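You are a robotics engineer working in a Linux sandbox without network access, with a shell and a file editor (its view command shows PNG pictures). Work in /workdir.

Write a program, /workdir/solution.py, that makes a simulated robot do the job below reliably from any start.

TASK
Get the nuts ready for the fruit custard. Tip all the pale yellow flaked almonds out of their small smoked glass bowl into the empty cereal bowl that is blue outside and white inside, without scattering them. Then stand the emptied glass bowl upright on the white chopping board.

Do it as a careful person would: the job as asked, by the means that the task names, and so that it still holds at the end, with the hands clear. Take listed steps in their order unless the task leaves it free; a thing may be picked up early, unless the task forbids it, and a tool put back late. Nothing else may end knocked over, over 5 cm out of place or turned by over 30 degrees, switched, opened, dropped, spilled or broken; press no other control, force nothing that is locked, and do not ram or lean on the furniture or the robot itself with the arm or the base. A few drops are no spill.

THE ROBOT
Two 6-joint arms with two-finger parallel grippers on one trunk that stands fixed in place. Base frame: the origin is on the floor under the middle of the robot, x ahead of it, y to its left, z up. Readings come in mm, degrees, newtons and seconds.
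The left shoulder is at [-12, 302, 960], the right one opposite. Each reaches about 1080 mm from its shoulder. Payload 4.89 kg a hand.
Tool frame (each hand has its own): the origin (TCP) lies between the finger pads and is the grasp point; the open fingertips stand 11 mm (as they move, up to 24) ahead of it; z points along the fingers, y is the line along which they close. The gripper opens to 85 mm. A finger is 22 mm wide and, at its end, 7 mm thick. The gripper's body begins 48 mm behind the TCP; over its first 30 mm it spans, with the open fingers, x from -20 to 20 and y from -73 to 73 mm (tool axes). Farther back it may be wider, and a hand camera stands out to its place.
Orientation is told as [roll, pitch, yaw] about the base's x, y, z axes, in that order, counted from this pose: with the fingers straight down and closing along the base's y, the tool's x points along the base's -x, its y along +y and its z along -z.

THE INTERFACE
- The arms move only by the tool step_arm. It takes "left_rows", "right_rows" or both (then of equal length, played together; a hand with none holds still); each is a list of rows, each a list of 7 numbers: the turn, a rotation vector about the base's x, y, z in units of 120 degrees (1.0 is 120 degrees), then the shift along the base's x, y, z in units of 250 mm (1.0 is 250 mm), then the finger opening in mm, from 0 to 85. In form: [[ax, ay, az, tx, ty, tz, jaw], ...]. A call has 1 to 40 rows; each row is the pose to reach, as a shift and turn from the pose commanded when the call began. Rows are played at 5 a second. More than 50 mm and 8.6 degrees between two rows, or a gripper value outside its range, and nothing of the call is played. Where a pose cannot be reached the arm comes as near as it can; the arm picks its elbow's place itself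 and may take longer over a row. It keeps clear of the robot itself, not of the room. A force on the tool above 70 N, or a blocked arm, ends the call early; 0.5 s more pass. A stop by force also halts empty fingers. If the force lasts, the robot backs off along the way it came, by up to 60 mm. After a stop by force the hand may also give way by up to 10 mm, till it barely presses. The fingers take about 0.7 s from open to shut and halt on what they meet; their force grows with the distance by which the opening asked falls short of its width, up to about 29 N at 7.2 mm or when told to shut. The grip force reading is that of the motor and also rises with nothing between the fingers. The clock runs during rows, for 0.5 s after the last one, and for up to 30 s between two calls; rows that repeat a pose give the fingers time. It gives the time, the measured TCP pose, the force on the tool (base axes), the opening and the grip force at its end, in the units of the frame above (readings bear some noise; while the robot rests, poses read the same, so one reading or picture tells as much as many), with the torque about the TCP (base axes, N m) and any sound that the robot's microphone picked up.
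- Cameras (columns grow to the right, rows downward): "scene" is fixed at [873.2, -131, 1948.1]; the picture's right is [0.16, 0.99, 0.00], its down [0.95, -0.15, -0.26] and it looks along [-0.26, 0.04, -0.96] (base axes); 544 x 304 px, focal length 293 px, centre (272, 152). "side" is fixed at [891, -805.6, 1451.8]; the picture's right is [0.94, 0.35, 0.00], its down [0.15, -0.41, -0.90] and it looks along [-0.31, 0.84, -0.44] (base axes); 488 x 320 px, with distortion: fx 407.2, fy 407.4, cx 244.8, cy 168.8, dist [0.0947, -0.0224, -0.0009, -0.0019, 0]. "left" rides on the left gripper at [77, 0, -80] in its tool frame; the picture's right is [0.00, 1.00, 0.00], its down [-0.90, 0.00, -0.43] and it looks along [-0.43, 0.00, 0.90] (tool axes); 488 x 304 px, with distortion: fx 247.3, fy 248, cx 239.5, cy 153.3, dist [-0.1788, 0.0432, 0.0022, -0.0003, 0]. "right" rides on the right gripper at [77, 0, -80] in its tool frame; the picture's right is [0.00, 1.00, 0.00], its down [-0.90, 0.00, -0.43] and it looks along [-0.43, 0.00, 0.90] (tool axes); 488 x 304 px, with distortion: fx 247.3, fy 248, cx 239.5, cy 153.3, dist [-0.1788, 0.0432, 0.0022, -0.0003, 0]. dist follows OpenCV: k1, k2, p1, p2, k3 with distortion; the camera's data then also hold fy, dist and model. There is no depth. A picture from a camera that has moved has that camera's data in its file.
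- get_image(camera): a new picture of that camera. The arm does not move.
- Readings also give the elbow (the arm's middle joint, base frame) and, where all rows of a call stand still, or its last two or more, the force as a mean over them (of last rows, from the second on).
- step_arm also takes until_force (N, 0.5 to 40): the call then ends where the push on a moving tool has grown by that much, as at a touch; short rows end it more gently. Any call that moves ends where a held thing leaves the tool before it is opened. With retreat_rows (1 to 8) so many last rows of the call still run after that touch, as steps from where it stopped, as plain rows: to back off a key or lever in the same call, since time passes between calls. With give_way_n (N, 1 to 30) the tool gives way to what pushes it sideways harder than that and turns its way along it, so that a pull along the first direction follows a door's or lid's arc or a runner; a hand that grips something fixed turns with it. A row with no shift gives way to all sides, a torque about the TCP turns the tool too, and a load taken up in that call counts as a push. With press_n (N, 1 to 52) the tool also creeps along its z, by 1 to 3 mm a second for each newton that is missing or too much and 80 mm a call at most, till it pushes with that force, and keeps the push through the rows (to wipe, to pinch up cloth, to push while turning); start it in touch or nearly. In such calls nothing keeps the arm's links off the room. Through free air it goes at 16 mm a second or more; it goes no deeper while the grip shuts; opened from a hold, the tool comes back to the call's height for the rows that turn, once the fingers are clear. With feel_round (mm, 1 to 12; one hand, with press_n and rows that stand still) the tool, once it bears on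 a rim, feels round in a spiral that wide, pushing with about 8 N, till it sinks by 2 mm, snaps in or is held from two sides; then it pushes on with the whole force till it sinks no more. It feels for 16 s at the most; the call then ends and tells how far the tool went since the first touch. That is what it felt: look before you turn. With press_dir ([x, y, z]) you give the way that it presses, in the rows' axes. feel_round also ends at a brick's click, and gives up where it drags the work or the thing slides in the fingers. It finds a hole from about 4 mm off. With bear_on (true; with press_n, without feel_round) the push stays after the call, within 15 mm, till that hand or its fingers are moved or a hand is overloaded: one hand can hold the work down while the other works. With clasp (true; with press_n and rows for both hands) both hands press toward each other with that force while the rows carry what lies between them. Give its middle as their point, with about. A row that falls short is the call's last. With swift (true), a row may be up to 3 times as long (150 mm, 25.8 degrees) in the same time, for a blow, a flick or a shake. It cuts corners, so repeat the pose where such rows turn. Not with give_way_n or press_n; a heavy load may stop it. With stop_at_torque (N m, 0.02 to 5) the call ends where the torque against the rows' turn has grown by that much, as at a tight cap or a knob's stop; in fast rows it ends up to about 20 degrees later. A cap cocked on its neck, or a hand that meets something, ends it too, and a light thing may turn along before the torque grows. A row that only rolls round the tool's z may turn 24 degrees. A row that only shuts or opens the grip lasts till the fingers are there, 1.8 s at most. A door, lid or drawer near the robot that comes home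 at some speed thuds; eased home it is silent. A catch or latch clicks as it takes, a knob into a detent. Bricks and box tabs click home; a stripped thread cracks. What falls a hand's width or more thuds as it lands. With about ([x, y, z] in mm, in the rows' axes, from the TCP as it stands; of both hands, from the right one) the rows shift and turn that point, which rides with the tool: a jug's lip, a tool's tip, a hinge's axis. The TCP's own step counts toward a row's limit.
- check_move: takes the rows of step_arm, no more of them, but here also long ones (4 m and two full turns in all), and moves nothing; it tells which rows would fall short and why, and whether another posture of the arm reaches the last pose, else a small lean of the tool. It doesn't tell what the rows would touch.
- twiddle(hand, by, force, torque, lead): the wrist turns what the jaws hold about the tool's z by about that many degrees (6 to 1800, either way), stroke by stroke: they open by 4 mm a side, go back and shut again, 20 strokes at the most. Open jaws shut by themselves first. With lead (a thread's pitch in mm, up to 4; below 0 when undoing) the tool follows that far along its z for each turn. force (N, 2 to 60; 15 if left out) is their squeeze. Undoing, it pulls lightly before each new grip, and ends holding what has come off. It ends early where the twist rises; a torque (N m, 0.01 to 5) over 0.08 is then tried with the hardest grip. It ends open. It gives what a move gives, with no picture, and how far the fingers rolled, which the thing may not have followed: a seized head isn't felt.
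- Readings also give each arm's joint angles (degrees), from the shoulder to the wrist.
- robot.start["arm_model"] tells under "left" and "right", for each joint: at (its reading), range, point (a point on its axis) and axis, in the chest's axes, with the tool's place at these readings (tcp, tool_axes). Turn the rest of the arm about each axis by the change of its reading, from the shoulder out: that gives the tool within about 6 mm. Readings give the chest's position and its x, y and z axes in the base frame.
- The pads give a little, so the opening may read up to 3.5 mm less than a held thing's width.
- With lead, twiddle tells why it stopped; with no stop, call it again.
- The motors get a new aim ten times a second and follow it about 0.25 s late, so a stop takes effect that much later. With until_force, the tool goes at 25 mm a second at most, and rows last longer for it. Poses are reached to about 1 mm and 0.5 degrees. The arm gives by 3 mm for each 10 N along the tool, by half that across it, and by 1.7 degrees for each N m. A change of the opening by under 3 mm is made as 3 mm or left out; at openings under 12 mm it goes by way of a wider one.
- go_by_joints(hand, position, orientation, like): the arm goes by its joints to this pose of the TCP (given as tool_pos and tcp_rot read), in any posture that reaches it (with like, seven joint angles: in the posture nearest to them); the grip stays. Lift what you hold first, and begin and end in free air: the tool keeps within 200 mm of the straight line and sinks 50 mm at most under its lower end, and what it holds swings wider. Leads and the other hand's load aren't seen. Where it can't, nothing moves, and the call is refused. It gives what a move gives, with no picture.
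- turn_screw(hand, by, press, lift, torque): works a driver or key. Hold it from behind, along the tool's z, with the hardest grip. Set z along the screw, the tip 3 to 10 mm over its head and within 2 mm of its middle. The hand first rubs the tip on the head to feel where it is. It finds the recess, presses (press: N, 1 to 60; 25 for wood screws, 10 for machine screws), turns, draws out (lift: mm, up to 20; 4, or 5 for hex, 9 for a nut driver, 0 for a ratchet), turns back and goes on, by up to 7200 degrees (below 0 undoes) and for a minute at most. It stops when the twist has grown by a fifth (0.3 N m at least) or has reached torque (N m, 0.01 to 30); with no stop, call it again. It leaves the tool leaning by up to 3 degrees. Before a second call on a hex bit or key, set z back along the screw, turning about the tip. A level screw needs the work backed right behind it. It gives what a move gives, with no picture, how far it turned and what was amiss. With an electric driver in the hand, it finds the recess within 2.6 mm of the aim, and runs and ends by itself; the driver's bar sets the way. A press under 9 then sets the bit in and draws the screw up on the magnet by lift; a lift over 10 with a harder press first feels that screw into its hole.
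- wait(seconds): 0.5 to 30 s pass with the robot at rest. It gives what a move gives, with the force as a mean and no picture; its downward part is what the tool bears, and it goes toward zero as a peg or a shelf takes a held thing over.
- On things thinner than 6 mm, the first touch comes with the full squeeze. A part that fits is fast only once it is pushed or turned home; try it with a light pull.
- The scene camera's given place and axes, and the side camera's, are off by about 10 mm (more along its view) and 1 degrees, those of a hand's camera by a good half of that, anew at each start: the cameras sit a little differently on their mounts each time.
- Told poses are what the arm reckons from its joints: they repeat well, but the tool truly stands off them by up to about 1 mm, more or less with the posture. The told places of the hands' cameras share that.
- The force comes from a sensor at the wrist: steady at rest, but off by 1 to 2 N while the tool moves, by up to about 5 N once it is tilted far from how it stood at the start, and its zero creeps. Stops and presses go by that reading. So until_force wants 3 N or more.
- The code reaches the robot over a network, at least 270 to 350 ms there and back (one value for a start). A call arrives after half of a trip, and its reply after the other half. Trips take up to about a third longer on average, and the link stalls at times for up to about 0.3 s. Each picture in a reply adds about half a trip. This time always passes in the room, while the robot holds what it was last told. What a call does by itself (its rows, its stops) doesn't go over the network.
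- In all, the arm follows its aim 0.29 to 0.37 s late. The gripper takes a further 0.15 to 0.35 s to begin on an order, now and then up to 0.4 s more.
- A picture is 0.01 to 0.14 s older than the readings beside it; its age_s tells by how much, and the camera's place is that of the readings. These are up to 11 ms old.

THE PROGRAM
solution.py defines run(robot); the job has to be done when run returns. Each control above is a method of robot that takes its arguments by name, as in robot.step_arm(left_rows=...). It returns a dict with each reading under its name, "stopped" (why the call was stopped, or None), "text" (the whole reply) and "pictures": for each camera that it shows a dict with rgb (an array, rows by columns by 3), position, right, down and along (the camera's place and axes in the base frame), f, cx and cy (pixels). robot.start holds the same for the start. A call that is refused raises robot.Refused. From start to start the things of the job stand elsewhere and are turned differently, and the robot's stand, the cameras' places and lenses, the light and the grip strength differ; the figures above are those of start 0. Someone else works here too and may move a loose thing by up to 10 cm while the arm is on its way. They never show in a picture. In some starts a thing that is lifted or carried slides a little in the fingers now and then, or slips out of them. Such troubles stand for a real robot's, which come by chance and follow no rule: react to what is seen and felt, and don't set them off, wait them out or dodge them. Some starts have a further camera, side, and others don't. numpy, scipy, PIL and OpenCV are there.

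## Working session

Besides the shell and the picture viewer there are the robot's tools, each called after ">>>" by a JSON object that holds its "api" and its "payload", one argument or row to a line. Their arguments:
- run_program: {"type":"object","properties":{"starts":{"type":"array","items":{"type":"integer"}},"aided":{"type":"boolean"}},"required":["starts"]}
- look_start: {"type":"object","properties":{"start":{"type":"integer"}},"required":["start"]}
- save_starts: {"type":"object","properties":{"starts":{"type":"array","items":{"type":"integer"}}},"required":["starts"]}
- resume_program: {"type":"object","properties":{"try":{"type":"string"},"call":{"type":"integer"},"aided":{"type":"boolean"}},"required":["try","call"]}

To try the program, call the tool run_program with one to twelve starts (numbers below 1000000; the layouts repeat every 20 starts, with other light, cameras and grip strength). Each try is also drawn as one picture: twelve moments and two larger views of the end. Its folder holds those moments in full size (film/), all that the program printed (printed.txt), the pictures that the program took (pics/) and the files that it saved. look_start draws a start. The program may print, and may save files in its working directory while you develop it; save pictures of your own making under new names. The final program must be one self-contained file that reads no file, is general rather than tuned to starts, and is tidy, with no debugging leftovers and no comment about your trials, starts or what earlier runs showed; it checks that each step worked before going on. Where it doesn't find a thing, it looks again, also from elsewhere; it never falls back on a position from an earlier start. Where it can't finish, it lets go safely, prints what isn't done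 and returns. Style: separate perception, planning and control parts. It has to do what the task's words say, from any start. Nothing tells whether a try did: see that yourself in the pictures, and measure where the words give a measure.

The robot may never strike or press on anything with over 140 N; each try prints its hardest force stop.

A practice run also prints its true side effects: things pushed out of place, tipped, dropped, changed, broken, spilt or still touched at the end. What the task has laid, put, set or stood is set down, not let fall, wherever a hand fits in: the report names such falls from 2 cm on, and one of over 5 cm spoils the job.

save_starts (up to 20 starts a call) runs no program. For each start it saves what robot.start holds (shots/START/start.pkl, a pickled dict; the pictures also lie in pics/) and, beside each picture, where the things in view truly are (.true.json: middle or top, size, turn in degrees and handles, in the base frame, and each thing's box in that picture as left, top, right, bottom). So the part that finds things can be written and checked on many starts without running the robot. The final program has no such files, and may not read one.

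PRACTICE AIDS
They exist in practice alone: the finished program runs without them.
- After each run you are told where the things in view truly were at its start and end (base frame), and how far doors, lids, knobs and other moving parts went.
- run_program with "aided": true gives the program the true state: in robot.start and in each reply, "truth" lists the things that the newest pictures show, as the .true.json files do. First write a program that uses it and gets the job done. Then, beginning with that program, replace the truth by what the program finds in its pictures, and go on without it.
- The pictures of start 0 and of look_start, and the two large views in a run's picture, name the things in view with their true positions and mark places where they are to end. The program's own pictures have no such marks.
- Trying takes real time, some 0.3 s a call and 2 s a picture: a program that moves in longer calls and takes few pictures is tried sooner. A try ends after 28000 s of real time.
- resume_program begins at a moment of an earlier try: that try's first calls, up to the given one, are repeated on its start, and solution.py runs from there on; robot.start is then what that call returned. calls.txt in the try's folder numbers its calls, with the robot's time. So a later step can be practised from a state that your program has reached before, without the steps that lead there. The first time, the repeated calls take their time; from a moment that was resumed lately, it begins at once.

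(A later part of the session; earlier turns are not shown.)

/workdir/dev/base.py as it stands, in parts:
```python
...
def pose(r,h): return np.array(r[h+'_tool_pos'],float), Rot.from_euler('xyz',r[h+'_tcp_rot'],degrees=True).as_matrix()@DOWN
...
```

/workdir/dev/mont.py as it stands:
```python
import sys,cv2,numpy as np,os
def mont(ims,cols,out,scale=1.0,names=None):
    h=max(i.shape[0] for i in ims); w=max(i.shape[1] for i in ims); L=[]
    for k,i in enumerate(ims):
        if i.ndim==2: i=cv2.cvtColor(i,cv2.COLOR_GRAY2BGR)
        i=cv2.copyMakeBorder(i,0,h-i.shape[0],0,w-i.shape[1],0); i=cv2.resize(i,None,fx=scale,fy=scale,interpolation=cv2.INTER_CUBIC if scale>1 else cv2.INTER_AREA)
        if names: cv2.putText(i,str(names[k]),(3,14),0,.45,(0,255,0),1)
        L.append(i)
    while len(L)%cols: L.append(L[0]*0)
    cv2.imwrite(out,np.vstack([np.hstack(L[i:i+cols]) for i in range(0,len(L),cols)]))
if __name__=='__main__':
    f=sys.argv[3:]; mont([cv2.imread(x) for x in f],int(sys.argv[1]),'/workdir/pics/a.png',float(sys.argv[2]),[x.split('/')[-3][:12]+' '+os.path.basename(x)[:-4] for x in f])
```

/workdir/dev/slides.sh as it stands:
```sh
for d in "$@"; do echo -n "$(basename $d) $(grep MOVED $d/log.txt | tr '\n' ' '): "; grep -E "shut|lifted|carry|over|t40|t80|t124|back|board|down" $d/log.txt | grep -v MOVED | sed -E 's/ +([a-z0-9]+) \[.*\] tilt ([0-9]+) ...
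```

>>> {"api": "run_program", "payload": {
  "starts": [13,14,15,16,17,18,19,20,21,22,23,30],
  "aided": true
}}

```text
start 13: the program ran to its end; ended at 76 s after 38 calls; force stops 0; side effects: none; picture: runs/007_start13/film.png
truly, at the start (base frame, mm): smoked glass bowl middle [939.0, -158.0, 926.0], turned -90.0 degrees; cereal bowl middle [633.0, -227.0, 934.0], turned 75.0 degrees; chopping board top [603.0, 159.0, 912.0], turned 77.0 degrees; chopping board middle [603.0, 159.0, 906.0], turned 77.0 degrees
truly, at the end (base frame, mm): smoked glass bowl middle [606.0, 160.0, 938.0], turned -91.0 degrees; cereal bowl middle [633.0, -227.0, 934.0], turned 75.0 degrees; chopping board top [603.0, 159.0, 912.0], turned 77.0 degrees; spoon middle [782.0, -415.0, 909.0], turned 85.0 degrees; teaspoon middle [818.0, -65.0, 907.0], turned -10.0 degrees; saffron box lid middle [947.0, -249.0, 930.0], turned -92.0 degrees; saffron box middle [946.0, -248.0, 925.0], turned -92.0 degrees; fluted glass bowl middle [909.0, -393.0, 928.0], turned -90.0 degrees; top counter drawer middle [732.0, -350.0, 771.0], slid to 0.0 (shut 0.0, open 475.0); grape middle [979.0, -212.0, 927.0], turned -90.0 degrees; apple middle [980.0, -302.0, 944.0], turned -90.0 degrees; grape middle [985.0, -234.0, 933.0], turned -90.0 degrees; grape middle [975.0, -265.0, 914.0], turned -90.0 degrees; grape middle [981.0, -231.0, 914.0], turned -90.0 degrees; lid middle [938.0, 68.0, 1139.0], turned -24.0 degrees; grape middle [1009.0, -252.0, 958.0], turned -90.0 degrees
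truly, parts that move: top counter drawer slides from 0 (shut) to 475 (open) mm: 0 at the start, 0 to 0 on the way, 0 at the end; kitchen scale tare button slides from 0 (shut) to 2 (open) mm: -0 at the start, -0 to -0 on the way, -0 at the end

start 14: the program ran to its end; ended at 74 s after 38 calls; force stops 0; side effects: none; picture: runs/007_start14/film.png
truly, at the start (base frame, mm): smoked glass bowl middle [889.0, -109.0, 926.0], turned -90.0 degrees; cereal bowl middle [611.0, -360.0, 934.0], turned 1.0 degrees; chopping board top [553.0, 139.0, 912.0], turned -97.0 degrees; chopping board middle [553.0, 139.0, 906.0], turned -97.0 degrees
truly, at the end (base frame, mm): smoked glass bowl middle [553.0, 140.0, 938.0], turned -90.0 degrees; cereal bowl middle [611.0, -360.0, 934.0], turned 1.0 degrees; chopping board top [553.0, 139.0, 912.0], turned -97.0 degrees; spoon middle [732.0, -365.0, 909.0], turned 85.0 degrees; fluted glass bowl middle [859.0, -344.0, 928.0], turned -90.0 degrees; fluted glass bowl middle [900.0, -475.0, 928.0], turned -83.0 degrees; top counter drawer middle [682.0, -300.0, 771.0], slid to 0.0 (shut 0.0, open 475.0); saffron box lid middle [897.0, -199.0, 930.0], turned -92.0 degrees; apple middle [930.0, -253.0, 944.0], turned -90.0 degrees; saffron box middle [896.0, -198.0, 925.0], turned -92.0 degrees; whisk middle [775.0, -630.0, 927.0], turned 86.0 degrees; grape middle [925.0, -215.0, 914.0], turned -90.0 degrees; grape middle [962.0, -224.0, 953.0], turned -90.0 degrees; grape middle [935.0, -184.0, 933.0], turned -90.0 degrees; grape middle [959.0, -202.0, 958.0], turned -90.0 degrees; grape middle [929.0, -162.0, 927.0], turned -90.0 degrees
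truly, parts that move: top counter drawer slides from 0 (shut) to 475 (open) mm: 0 at the start, 0 to 0 on the way, 0 at the end; kitchen scale tare button slides from 0 (shut) to 2 (open) mm: -0 at the start, -0 to -0 on the way, -0 at the end

start 15: the program ran to its end; ended at 75 s after 38 calls; force stops 0; side effects: none; picture: runs/007_start15/film.png
truly, at the start (base frame, mm): smoked glass bowl middle [839.0, -109.0, 926.0], turned -90.0 degrees; cereal bowl middle [521.0, -225.0, 934.0], turned -142.0 degrees; chopping board top [506.0, 133.0, 912.0], turned 83.0 degrees; chopping board middle [506.0, 133.0, 906.0], turned 83.0 degrees
truly, at the end (base frame, mm): smoked glass bowl middle [507.0, 133.0, 938.0], turned -95.0 degrees; cereal bowl middle [521.0, -225.0, 934.0], turned -142.0 degrees; chopping board top [506.0, 133.0, 912.0], turned 83.0 degrees; spoon middle [682.0, -365.0, 909.0], turned 85.0 degrees; fluted glass bowl middle [809.0, -344.0, 928.0], turned -90.0 degrees; teaspoon middle [718.0, -15.0, 907.0], turned -10.0 degrees; saffron box lid middle [847.0, -199.0, 930.0], turned -92.0 degrees; top counter drawer middle [632.0, -300.0, 771.0], slid to 0.0 (shut 0.0, open 475.0); saffron box middle [846.0, -198.0, 925.0], turned -92.0 degrees; apple middle [880.0, -253.0, 944.0], turned -90.0 degrees; chopping board middle [506.0, 133.0, 906.0], turned 83.0 degrees; grape middle [875.0, -215.0, 914.0], turned -90.0 degrees; grape middle [879.0, -162.0, 927.0], turned -90.0 degrees; grape middle [885.0, -184.0, 933.0], turned -90.0 degrees; grape middle [881.0, -181.0, 914.0], turned -90.0 degrees; grape middle [909.0, -202.0, 958.0], turned -90.0 degrees
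truly, parts that move: top counter drawer slides from 0 (shut) to 475 (open) mm: 0 at the start, 0 to 0 on the way, 0 at the end; kitchen scale tare button slides from 0 (shut) to 2 (open) mm: -0 at the start, -0 to -0 on the way, -0 at the end

start 16: the program ran to its end; ended at 75 s after 38 calls; force stops 0; side effects: none; picture: runs/007_start16/film.png
truly, at the start (base frame, mm): smoked glass bowl middle [889.0, -109.0, 926.0], turned -90.0 degrees; cereal bowl middle [541.0, -294.0, 934.0], turned 50.0 degrees; chopping board top [575.0, 120.0, 912.0], turned -90.0 degrees; chopping board middle [575.0, 120.0, 906.0], turned -90.0 degrees
truly, at the end (base frame, mm): smoked glass bowl middle [578.0, 122.0, 938.0], turned -95.0 degrees; cereal bowl middle [541.0, -294.0, 934.0], turned 50.0 degrees; chopping board top [575.0, 120.0, 912.0], turned -90.0 degrees; spoon middle [732.0, -365.0, 909.0], turned 85.0 degrees; fluted glass bowl middle [859.0, -344.0, 928.0], turned -90.0 degrees; top counter drawer middle [682.0, -300.0, 771.0], slid to 0.0 (shut 0.0, open 475.0); saffron box lid middle [897.0, -199.0, 930.0], turned -92.0 degrees; saffron box middle [896.0, -198.0, 925.0], turned -92.0 degrees; teaspoon middle [768.0, -15.0, 907.0], turned -10.0 degrees
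truly, parts that move: top counter drawer slides from 0 (shut) to 475 (open) mm: 0 at the start, 0 to 0 on the way, 0 at the end; kitchen scale tare button slides from 0 (shut) to 2 (open) mm: -0 at the start, -0 to -0 on the way, -0 at the end

start 17: the program ran to its end; ended at 76 s after 38 calls; force stops 0; side effects: none; picture: runs/007_start17/film.png
truly, at the start (base frame, mm): smoked glass bowl middle [889.0, -109.0, 926.0], turned -90.0 degrees; cereal bowl middle [572.0, -174.0, 934.0], turned 86.0 degrees; chopping board top [575.0, 120.0, 912.0], turned -90.0 degrees; chopping board middle [575.0, 120.0, 906.0], turned -90.0 degrees; kitchen scale tare button middle [758.0, 239.0, 919.0], slid to -0.0 (shut 0.0, open 2.0)
truly, at the end (base frame, mm): smoked glass bowl middle [575.0, 121.0, 938.0], turned -90.0 degrees; cereal bowl middle [572.0, -174.0, 934.0], turned 86.0 degrees; chopping board top [575.0, 120.0, 912.0], turned -90.0 degrees; spoon middle [732.0, -365.0, 909.0], turned 85.0 degrees; teaspoon middle [768.0, -15.0, 907.0], turned -10.0 degrees; chopping board middle [575.0, 120.0, 906.0], turned -90.0 degrees; saffron box lid middle [897.0, -199.0, 930.0], turned -92.0 degrees; saffron box middle [896.0, -198.0, 925.0], turned -92.0 degrees; fluted glass bowl middle [859.0, -344.0, 928.0], turned -90.0 degrees; top counter drawer middle [682.0, -300.0, 771.0], slid to 0.0 (shut 0.0, open 475.0); grape middle [929.0, -162.0, 927.0], turned -90.0 degrees; grape middle [935.0, -184.0, 933.0], turned -90.0 degrees; apple middle [930.0, -253.0, 944.0], turned -90.0 degrees; grape middle [925.0, -215.0, 914.0], turned -90.0 degrees; lid middle [888.0, 118.0, 1139.0], turned -24.0 degrees; grape middle [931.0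, -181.0, 914.0], turned -90.0 degrees
truly, parts that move: kitchen scale tare button slides from 0 (shut) to 2 (open) mm: -0 at the start, -0 to -0 on the way, -0 at the end; top counter drawer slides from 0 (shut) to 475 (open) mm: 0 at the start, 0 to 0 on the way, 0 at the end

start 18: the program ran to its end; ended at 74 s after 38 calls; force stops 0; side effects: none; picture: runs/007_start18/film.png
truly, at the start (base frame, mm): smoked glass bowl middle [839.0, -109.0, 926.0], turned -90.0 degrees; cereal bowl middle [528.0, -259.0, 934.0], turned 134.0 degrees; chopping board top [509.0, 63.0, 912.0], turned 98.0 degrees; chopping board middle [509.0, 63.0, 906.0], turned 98.0 degrees
truly, at the end (base frame, mm): smoked glass bowl middle [509.0, 64.0, 938.0], turned -89.0 degrees; cereal bowl middle [528.0, -259.0, 934.0], turned 134.0 degrees; chopping board top [509.0, 63.0, 912.0], turned 98.0 degrees; spoon middle [682.0, -365.0, 909.0], turned 85.0 degrees; fluted glass bowl middle [809.0, -344.0, 928.0], turned -90.0 degrees; top counter drawer middle [632.0, -300.0, 771.0], slid to 0.0 (shut 0.0, open 475.0); saffron box lid middle [847.0, -199.0, 930.0], turned -92.0 degrees; chopping board middle [509.0, 63.0, 906.0], turned 98.0 degrees; saffron box middle [846.0, -198.0, 925.0], turned -92.0 degrees; teaspoon middle [718.0, -15.0, 907.0], turned -10.0 degrees; apple middle [880.0, -253.0, 944.0], turned -90.0 degrees; grape middle [875.0, -215.0, 914.0], turned -90.0 degrees; grape middle [885.0, -184.0, 933.0], turned -90.0 degrees; grape middle [879.0, -162.0, 927.0], turned -90.0 degrees; grape middle [909.0, -202.0, 958.0], turned -90.0 degrees; grape middle [881.0, -181.0, 914.0], turned -90.0 degrees
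truly, parts that move: top counter drawer slides from 0 (shut) to 475 (open) mm: 0 at the start, 0 to 0 on the way, 0 at the end; kitchen scale tare button slides from 0 (shut) to 2 (open) mm: -0 at the start, -0 to -0 on the way, -0 at the end

start 19: the program ran to its end; ended at 76 s after 38 calls; force stops 0; side effects: none; picture: runs/007_start19/film.png
truly, at the start (base frame, mm): smoked glass bowl middle [889.0, -158.0, 926.0], turned -90.0 degrees; cereal bowl middle [565.0, -308.0, 934.0], turned 102.0 degrees; chopping board top [554.0, 179.0, 912.0], turned 114.0 degrees
truly, at the end (base frame, mm): smoked glass bowl middle [555.0, 180.0, 938.0], turned -89.0 degrees; cereal bowl middle [565.0, -308.0, 934.0], turned 101.0 degrees; chopping board top [554.0, 179.0, 912.0], turned 114.0 degrees; spoon middle [732.0, -415.0, 909.0], turned 85.0 degrees; fluted glass bowl middle [859.0, -393.0, 928.0], turned -90.0 degrees; top counter drawer middle [682.0, -350.0, 771.0], slid to 0.0 (shut 0.0, open 475.0); saffron box lid middle [897.0, -249.0, 930.0], turned -92.0 degrees; saffron box middle [896.0, -248.0, 925.0], turned -92.0 degrees; teaspoon middle [768.0, -65.0, 907.0], turned -10.0 degrees; apple middle [930.0, -302.0, 944.0], turned -90.0 degrees; grape middle [925.0, -265.0, 914.0], turned -90.0 degrees; grape middle [935.0, -234.0, 933.0], turned -90.0 degrees; grape middle [929.0, -212.0, 927.0], turned -90.0 degrees
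truly, parts that move: top counter drawer slides from 0 (shut) to 475 (open) mm: 0 at the start, 0 to 0 on the way, 0 at the end; kitchen scale tare button slides from 0 (shut) to 2 (open) mm: -0 at the start, -0 to -0 on the way, -0 at the end

start 20: the program ran to its end; ended at 74 s after 38 calls; force stops 0; side effects: none; picture: runs/007_start20/film.png
truly, at the start (base frame, mm): smoked glass bowl middle [939.0, -108.0, 926.0], turned -90.0 degrees; cereal bowl middle [573.0, -250.0, 934.0], turned 153.0 degrees; chopping board top [587.0, 99.0, 912.0], turned -79.0 degrees; chopping board middle [587.0, 99.0, 906.0], turned -79.0 degrees
truly, at the end (base frame, mm): smoked glass bowl middle [587.0, 100.0, 938.0], turned -89.0 degrees; cereal bowl middle [573.0, -250.0, 934.0], turned 153.0 degrees; chopping board top [587.0, 99.0, 912.0], turned -79.0 degrees; spoon middle [782.0, -365.0, 909.0], turned 85.0 degrees; top counter drawer middle [732.0, -300.0, 771.0], slid to 0.0 (shut 0.0, open 475.0); fluted glass bowl middle [909.0, -343.0, 928.0], turned -90.0 degrees; chopping board middle [587.0, 99.0, 906.0], turned -79.0 degrees; teaspoon middle [818.0, -15.0, 907.0], turned -10.0 degrees; saffron box lid middle [947.0, -199.0, 930.0], turned -92.0 degrees; saffron box middle [946.0, -198.0, 925.0], turned -92.0 degrees
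truly, parts that move: top counter drawer slides from 0 (shut) to 475 (open) mm: 0 at the start, 0 to 0 on the way, 0 at the end; kitchen scale tare button slides from 0 (shut) to 2 (open) mm: -0 at the start, -0 to -0 on the way, -0 at the end

start 21: the program ran to its end; ended at 73 s after 38 calls; force stops 0; side effects: none; picture: runs/007_start21/film.png
truly, at the start (base frame, mm): smoked glass bowl middle [889.0, -158.0, 926.0], turned -90.0 degrees; cereal bowl middle [552.0, -189.0, 934.0], turned -75.0 degrees; chopping board top [545.0, 97.0, 912.0], turned -105.0 degrees; chopping board middle [545.0, 97.0, 906.0], turned -105.0 degrees; kitchen scale tare button middle [758.0, 189.0, 919.0], slid to -0.0 (shut 0.0, open 2.0); lid middle [888.0, 68.0, 1139.0], turned -24.0 degrees
truly, at the end (base frame, mm): smoked glass bowl middle [549.0, 99.0, 938.0], turned -95.0 degrees; cereal bowl middle [552.0, -189.0, 934.0], turned -75.0 degrees; chopping board top [545.0, 97.0, 912.0], turned -105.0 degrees; spoon middle [732.0, -415.0, 909.0], turned 85.0 degrees; teaspoon middle [768.0, -65.0, 907.0], turned -10.0 degrees; chopping board middle [545.0, 97.0, 906.0], turned -105.0 degrees; saffron box lid middle [897.0, -249.0, 930.0], turned -92.0 degrees; saffron box middle [896.0, -248.0, 925.0], turned -92.0 degrees; lid middle [888.0, 68.0, 1139.0], turned -24.0 degrees; top counter drawer middle [682.0, -350.0, 771.0], slid to 0.0 (shut 0.0, open 475.0); fluted glass bowl middle [859.0, -393.0, 928.0], turned -90.0 degrees; grape middle [929.0, -212.0, 927.0], turned -90.0 degrees
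truly, parts that move: kitchen scale tare button slides from 0 (shut) to 2 (open) mm: -0 at the start, -0 to -0 on the way, -0 at the end; top counter drawer slides from 0 (shut) to 475 (open) mm: 0 at the start, 0 to 0 on the way, 0 at the end

start 22: the program ran to its end; ended at 74 s after 38 calls; force stops 0; side effects: none; picture: runs/007_start22/film.png
truly, at the start (base frame, mm): smoked glass bowl middle [839.0, -109.0, 926.0], turned -90.0 degrees; cereal bowl middle [457.0, -213.0, 934.0], turned 160.0 degrees; chopping board top [499.0, 96.0, 912.0], turned 78.0 degrees; chopping board middle [499.0, 96.0, 906.0], turned 78.0 degrees
truly, at the end (base frame, mm): smoked glass bowl middle [503.0, 97.0, 938.0], turned -95.0 degrees; cereal bowl middle [457.0, -213.0, 934.0], turned 160.0 degrees; chopping board top [499.0, 96.0, 912.0], turned 78.0 degrees; spoon middle [682.0, -365.0, 909.0], turned 85.0 degrees; chopping board middle [499.0, 96.0, 906.0], turned 78.0 degrees; teaspoon middle [718.0, -15.0, 907.0], turned -10.0 degrees; top counter drawer middle [632.0, -300.0, 771.0], slid to 0.0 (shut 0.0, open 475.0); fluted glass bowl middle [809.0, -344.0, 928.0], turned -90.0 degrees
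truly, parts that move: top counter drawer slides from 0 (shut) to 475 (open) mm: 0 at the start, 0 to 0 on the way, 0 at the end; kitchen scale tare button slides from 0 (shut) to 2 (open) mm: -0 at the start, -0 to -0 on the way, -0 at the end

start 23: the program ran to its end; ended at 76 s after 38 calls; force stops 0; side effects: none; picture: runs/007_start23/film.png
truly, at the start (base frame, mm): smoked glass bowl middle [889.0, -109.0, 926.0], turned -90.0 degrees; cereal bowl middle [575.0, -307.0, 934.0], turned 137.0 degrees; chopping board top [540.0, 35.0, 912.0], turned -79.0 degrees; chopping board middle [540.0, 35.0, 906.0], turned -79.0 degrees
truly, at the end (base frame, mm): smoked glass bowl middle [542.0, 37.0, 938.0], turned -94.0 degrees; cereal bowl middle [575.0, -307.0, 934.0], turned 137.0 degrees; chopping board top [540.0, 35.0, 912.0], turned -79.0 degrees; spoon middle [732.0, -365.0, 909.0], turned 85.0 degrees; fluted glass bowl middle [859.0, -344.0, 928.0], turned -90.0 degrees; top counter drawer middle [682.0, -300.0, 771.0], slid to 0.0 (shut 0.0, open 475.0); saffron box lid middle [897.0, -199.0, 930.0], turned -92.0 degrees; saffron box middle [896.0, -198.0, 925.0], turned -92.0 degrees; chopping board middle [540.0, 35.0, 906.0], turned -79.0 degrees; apple middle [930.0, -253.0, 944.0], turned -90.0 degrees; fluted glass bowl middle [900.0, -475.0, 928.0], turned -83.0 degrees; teaspoon middle [768.0, -15.0, 907.0], turned -10.0 degrees; grape middle [925.0, -215.0, 914.0], turned -90.0 degrees; grape middle [935.0, -184.0, 933.0], turned -90.0 degrees
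truly, parts that move: top counter drawer slides from 0 (shut) to 475 (open) mm: 0 at the start, 0 to 0 on the way, 0 at the end; kitchen scale tare button slides from 0 (shut) to 2 (open) mm: -0 at the start, -0 to -0 on the way, -0 at the end

start 30: the program ran to its end; ended at 71 s after 38 calls; force stops 0; side effects: none; picture: runs/007_start30/film.png
truly, at the start (base frame, mm): smoked glass bowl middle [939.0, -159.0, 926.0], turned -90.0 degrees; cereal bowl middle [641.0, -316.0, 934.0], turned -14.0 degrees; chopping board top [583.0, 223.0, 912.0], turned 79.0 degrees; spoon middle [782.0, -415.0, 909.0], turned 85.0 degrees
truly, at the end (base frame, mm): smoked glass bowl middle [583.0, 224.0, 938.0], turned -89.0 degrees; cereal bowl middle [641.0, -316.0, 934.0], turned -14.0 degrees; chopping board top [583.0, 223.0, 912.0], turned 79.0 degrees; spoon middle [782.0, -415.0, 909.0], turned 85.0 degrees; fluted glass bowl middle [909.0, -394.0, 928.0], turned -90.0 degrees; saffron box lid middle [947.0, -249.0, 930.0], turned -92.0 degrees; top counter drawer middle [732.0, -350.0, 771.0], slid to 0.0 (shut 0.0, open 475.0); saffron box middle [946.0, -248.0, 925.0], turned -92.0 degrees; teaspoon middle [818.0, -65.0, 907.0], turned -10.0 degrees; apple middle [980.0, -303.0, 944.0], turned -90.0 degrees; grape middle [975.0, -265.0, 914.0], turned -90.0 degrees; grape middle [985.0, -234.0, 933.0], turned -90.0 degrees; grape middle [978.0, -212.0, 927.0], turned -90.0 degrees; grape middle [1009.0, -252.0, 958.0], turned -90.0 degrees; grape middle [981.0, -231.0, 914.0], turned -90.0 degrees; grape middle [1012.0, -274.0, 953.0], turned -90.0 degrees
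truly, parts that move: top counter drawer slides from 0 (shut) to 475 (open) mm: 0 at the start, 0 to 0 on the way, 0 at the end; kitchen scale tare button slides from 0 (shut) to 2 (open) mm: -0 at the start, -0 to -0 on the way, -0 at the end
```

```bash
cd /workdir; bash dev/slides.sh runs/007_*
```

```text
007_start13 : shut:0(-1,35)4.9 lifted:0(0,35)4.9 carry:0(-0,39)4.3 over:0(-1,40)4.3 t40:40(-1,39)4.3 t80:80(-1,40)4.3 t124:124(-1,39)4.3 back:1(-1,43)4.3 board:1(-0,43)4.3 down:0(0,42)4.3 
007_start14 : shut:0(-0,36)4.4 lifted:0(0,36)4.4 carry:0(-0,36)4.4 over:1(-0,35)4.4 t40:40(-0,35)4.4 t80:80(-0,35)4.4 t124:124(0,34)4.4 back:0(0,36)4.4 board:0(0,35)4.4 down:0(-1,35)4.4 
007_start15 : shut:0(-1,36)4.4 lifted:0(-1,36)4.4 carry:0(-0,36)4.4 over:1(0,41)4.0 t40:41(-0,40)4.0 t80:80(0,39)4.0 t124:123(0,39)4.0 back:1(0,40)4.0 board:1(1,40)4.0 down:0(0,40)4.0 
007_start16 : shut:1(-1,35)4.8 lifted:1(-2,36)4.8 carry:1(-1,42)4.0 over:1(0,42)4.0 t40:41(0,45)4.0 t80:81(-1,51)3.6 t124:123(0,45)4.0 back:1(0,49)3.6 board:1(-1,49)3.6 down:0(-0,52)3.6 
007_start17 : shut:0(-1,35)4.5 lifted:0(-1,35)4.5 carry:0(-1,35)4.5 over:0(-0,35)4.5 t40:40(-1,36)4.5 t80:80(-1,36)4.5 t124:124(-1,35)4.5 back:0(-1,36)4.5 board:0(-1,35)4.5 down:0(-1,35)4.5 
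007_start18 : shut:0(-0,36)4.8 lifted:0(-1,35)4.8 carry:0(-1,35)4.8 over:0(-1,36)4.8 t40:40(-1,36)4.8 t80:80(-0,36)4.8 t124:124(-1,35)4.8 back:0(-1,35)4.8 board:0(-1,35)4.8 down:0(-1,35)4.8 
007_start19 : shut:0(-1,35)4.8 lifted:0(-1,35)4.8 carry:0(-1,35)4.8 over:0(-0,35)4.8 t40:40(-1,35)4.8 t80:80(-0,35)4.8 t124:124(-1,35)4.8 back:0(-0,35)4.8 board:1(-1,35)4.8 down:0(-1,34)4.8 
007_start20 : shut:1(-1,35)4.8 lifted:1(-2,36)4.8 carry:1(-2,36)4.8 over:1(-1,36)4.8 t40:40(-1,36)4.8 t80:80(-0,37)4.8 t124:124(-1,37)4.8 back:0(0,37)4.8 board:1(-1,36)4.8 down:1(-1,36)4.8 
007_start21 : shut:0(-1,35)4.8 lifted:0(-1,35)4.8 carry:1(-0,38)4.4 over:1(-0,39)4.0 t40:41(-0,40)4.0 t80:81(0,39)4.0 t124:124(-0,39)4.0 back:1(0,40)4.0 board:1(1,46)4.0 down:0(1,50)3.6 
007_start22 : shut:0(-1,35)4.4 lifted:0(-1,37)4.4 carry:0(-1,37)4.4 over:0(-1,37)4.4 t40:40(-1,38)4.4 t80:80(-1,38)4.4 t124:124(-0,38)4.4 back:1(-0,43)4.1 board:0(-0,47)4.1 down:1(0,47)4.1 
007_start23 : shut:0(-0,36)4.5 lifted:0(0,37)4.5 carry:1(-0,37)4.5 over:1(0,37)4.5 t40:40(-1,37)3.8 t80:80(-1,40)3.8 t124:124(-1,39)3.8 back:2(-1,41)3.8 board:2(-0,42)3.8 down:1(-0,41)3.8 
007_start30 : shut:0(-1,35)4.8 lifted:0(-1,36)4.8 carry:0(-1,36)4.8 over:0(-1,36)4.8 t40:40(-1,35)4.8 t80:80(-0,36)4.8 t124:124(-1,36)4.8 back:0(-1,35)4.8 board:0(-1,35)4.8 down:0(-1,35)4.8 
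```

```bash
cd /workdir; cat > dev/across.py <<'E'
import sys,pickle,cv2,glob; sys.path.insert(0,'/workdir/dev')
from mont import mont
tags=sys.argv[1].split(','); ims=[];n=[]
for d in sys.argv[4:]:
    try: log=pickle.load(open(d+'/log.pkl','rb'))
    except Exception: continue
    for t in tags:
        for r in log:
            if r['tag']==t:
                for c,p in r['pictures'].items(): ims.append(p['rgb'][...,::-1].copy()); n.append(d.split('start')[-1]+' '+t)
                break
mont(ims,int(sys.argv[2]),'/workdir/pics/a.png',float(sys.argv[3]),n)
E
python3 dev/across.py top,near,over,t40,end,cereal2 6 0.66 runs/007_start{13,14,15,16,17,18,19,21,23,30}
```

```text
(no output)
```

View /workdir/pics/a.png

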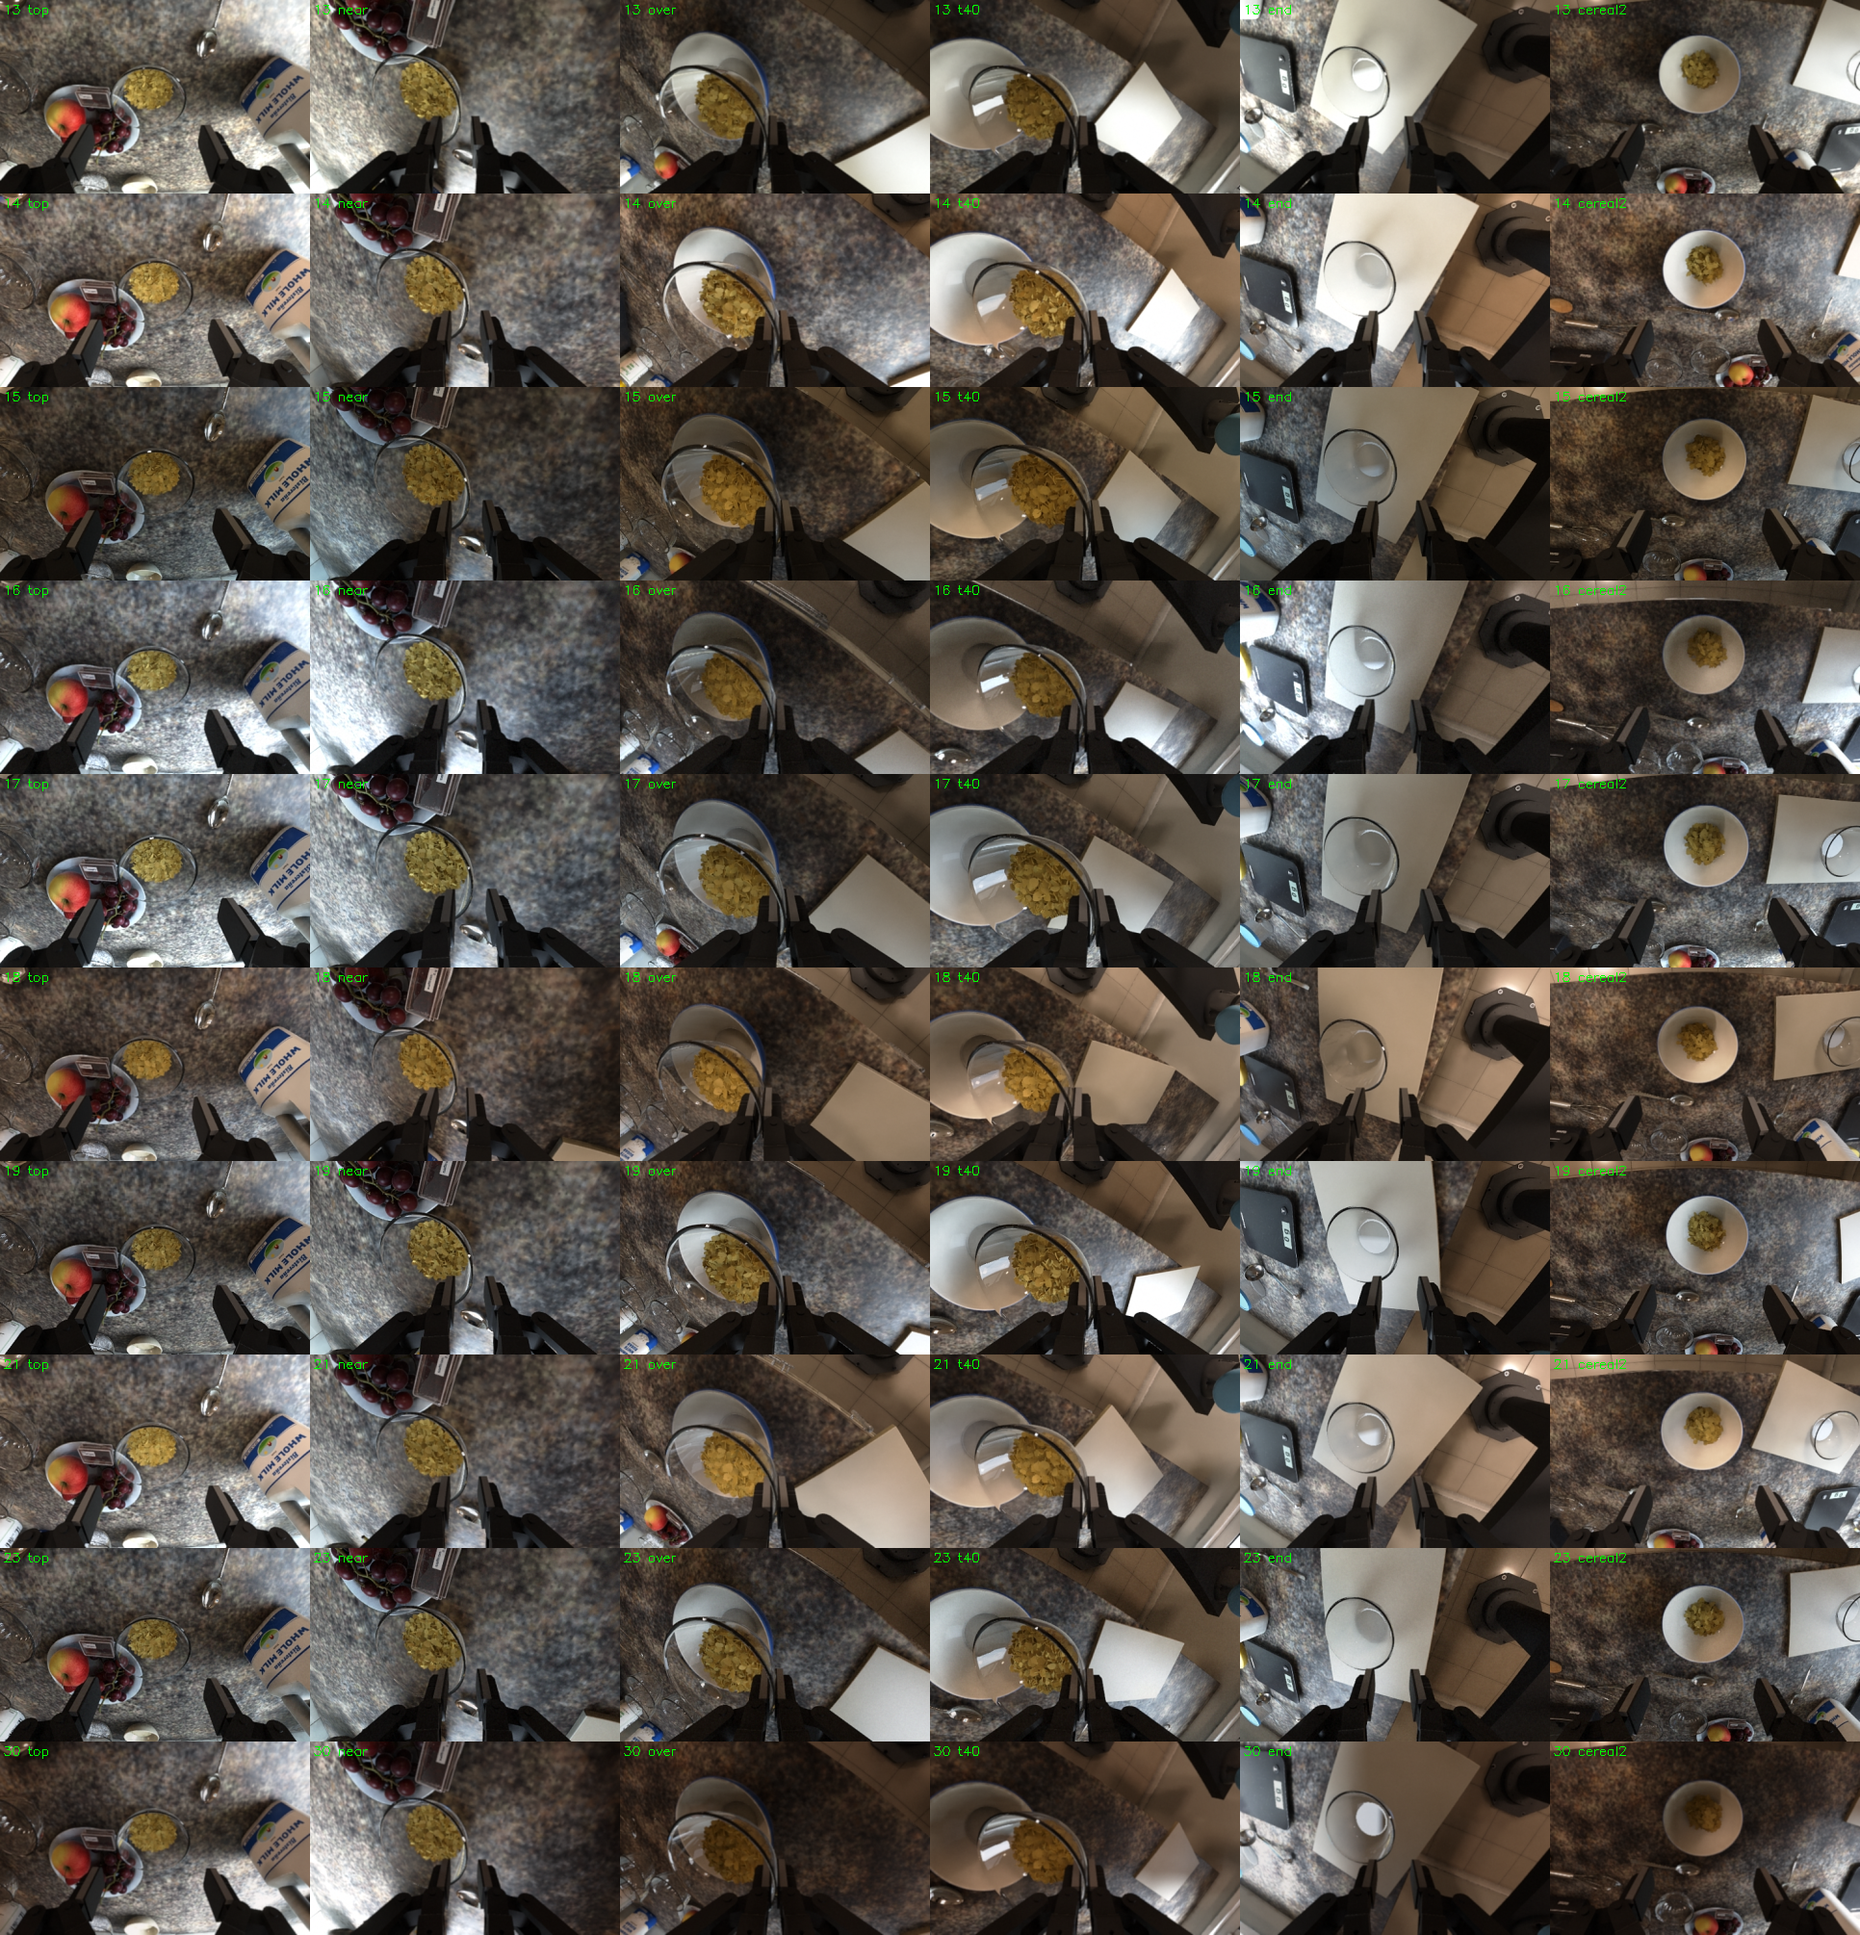

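```bash
cd /workdir; cat > dev/data.py <<'E'
import pickle,glob,os,numpy as np,sys
sys.path.insert(0,'/workdir/dev')
from base import pose,thing
def runs(pat='runs/00[67]_*'):
    out=[]
    for d in sorted(glob.glob('/workdir/'+pat),key=lambda d:int(d.split('start')[-1])):
        if not os.path.exists(d+'/log.pkl'): continue
        s=int(d.split('start')[-1]); L={}
        for r in pickle.load(open(d+'/log.pkl','rb')): L[r['tag']]=r
        f=d+'/start.pkl' if os.path.exists(d+'/start.pkl') else f'/workdir/shots/{s}/start.pkl'
        out.append((s,pickle.load(open(f,'rb')),L))
    return out
E
cat > dev/t1.py <<'E'
from data import *; import cv2
from mont import mont
R=runs(); ims=[];n=[]
for s,st,L in R:
    if s in (14,18,30):
        for t,(x0,y0,x1,y1) in (('top',(40,170,240,304)),('top',(280,170,480,304)),('lifted',(60,100,260,234))):
            im=L[t]['pictures']['right']['rgb'][y0:y1,x0:x1,::-1]
            ims.append((255*(im/255.)**.6).astype(np.uint8)); n.append(f'{s} {t}')
mont(ims,3,'/workdir/pics/a.png',3,n)
print(R[0][2]['top'].keys(), R[0][2]['top']['pictures']['right'].keys())
for s,st,L in R[:8]:
    P=L['top']['pictures']['right']; p,T=pose(L['top']['arm'],'right'); print(s,(T.T@(P['position']-p)).round(1),(T.T@P['along']).round(3),P['f'],P['cx'],P['cy'],P['dist'])
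E
cd dev; python3 t1.py
```

```text
dict_keys(['stopped', 'text', 'taken', 'truth', 'pictures', 'tag', 'arm']) dict_keys(['position', 'right', 'down', 'along', 'f', 'cx', 'cy', 'fy', 'dist', 'model', 'age_s', 'rgb'])
1 [ 76.9  -0.3 -80.2] [-0.43  -0.003  0.903] 247.3 239.5 153.3 [-0.1788  0.0432  0.0022 -0.0003  0.    ]
2 [ 77.3   0.1 -80.4] [-0.431  0.002  0.902] 247.3 239.5 153.3 [-0.1788  0.0432  0.0022 -0.0003  0.    ]
3 [ 76.6   0.1 -80.2] [-0.431  0.001  0.902] 247.3 239.5 153.3 [-0.1788  0.0432  0.0022 -0.0003  0.    ]
4 [ 77.   -0.2 -79.8] [-0.43  -0.001  0.903] 247.3 239.5 153.3 [-0.1788  0.0432  0.0022 -0.0003  0.    ]
5 [ 76.7   0.4 -80.1] [-0.432  0.     0.902] 247.3 239.5 153.3 [-0.1788  0.0432  0.0022 -0.0003  0.    ]
6 [ 77.2  -0.4 -80.1] [-0.432  0.     0.902] 247.3 239.5 153.3 [-0.1788  0.0432  0.0022 -0.0003  0.    ]
7 [ 76.5   0.  -80.4] [-0.43   0.002  0.903] 247.3 239.5 153.3 [-0.1788  0.0432  0.0022 -0.0003  0.    ]
8 [ 77.7   0.3 -80.4] [-0.433 -0.     0.901] 247.3 239.5 153.3 [-0.1788  0.0432  0.0022 -0.0003  0.    ]
```

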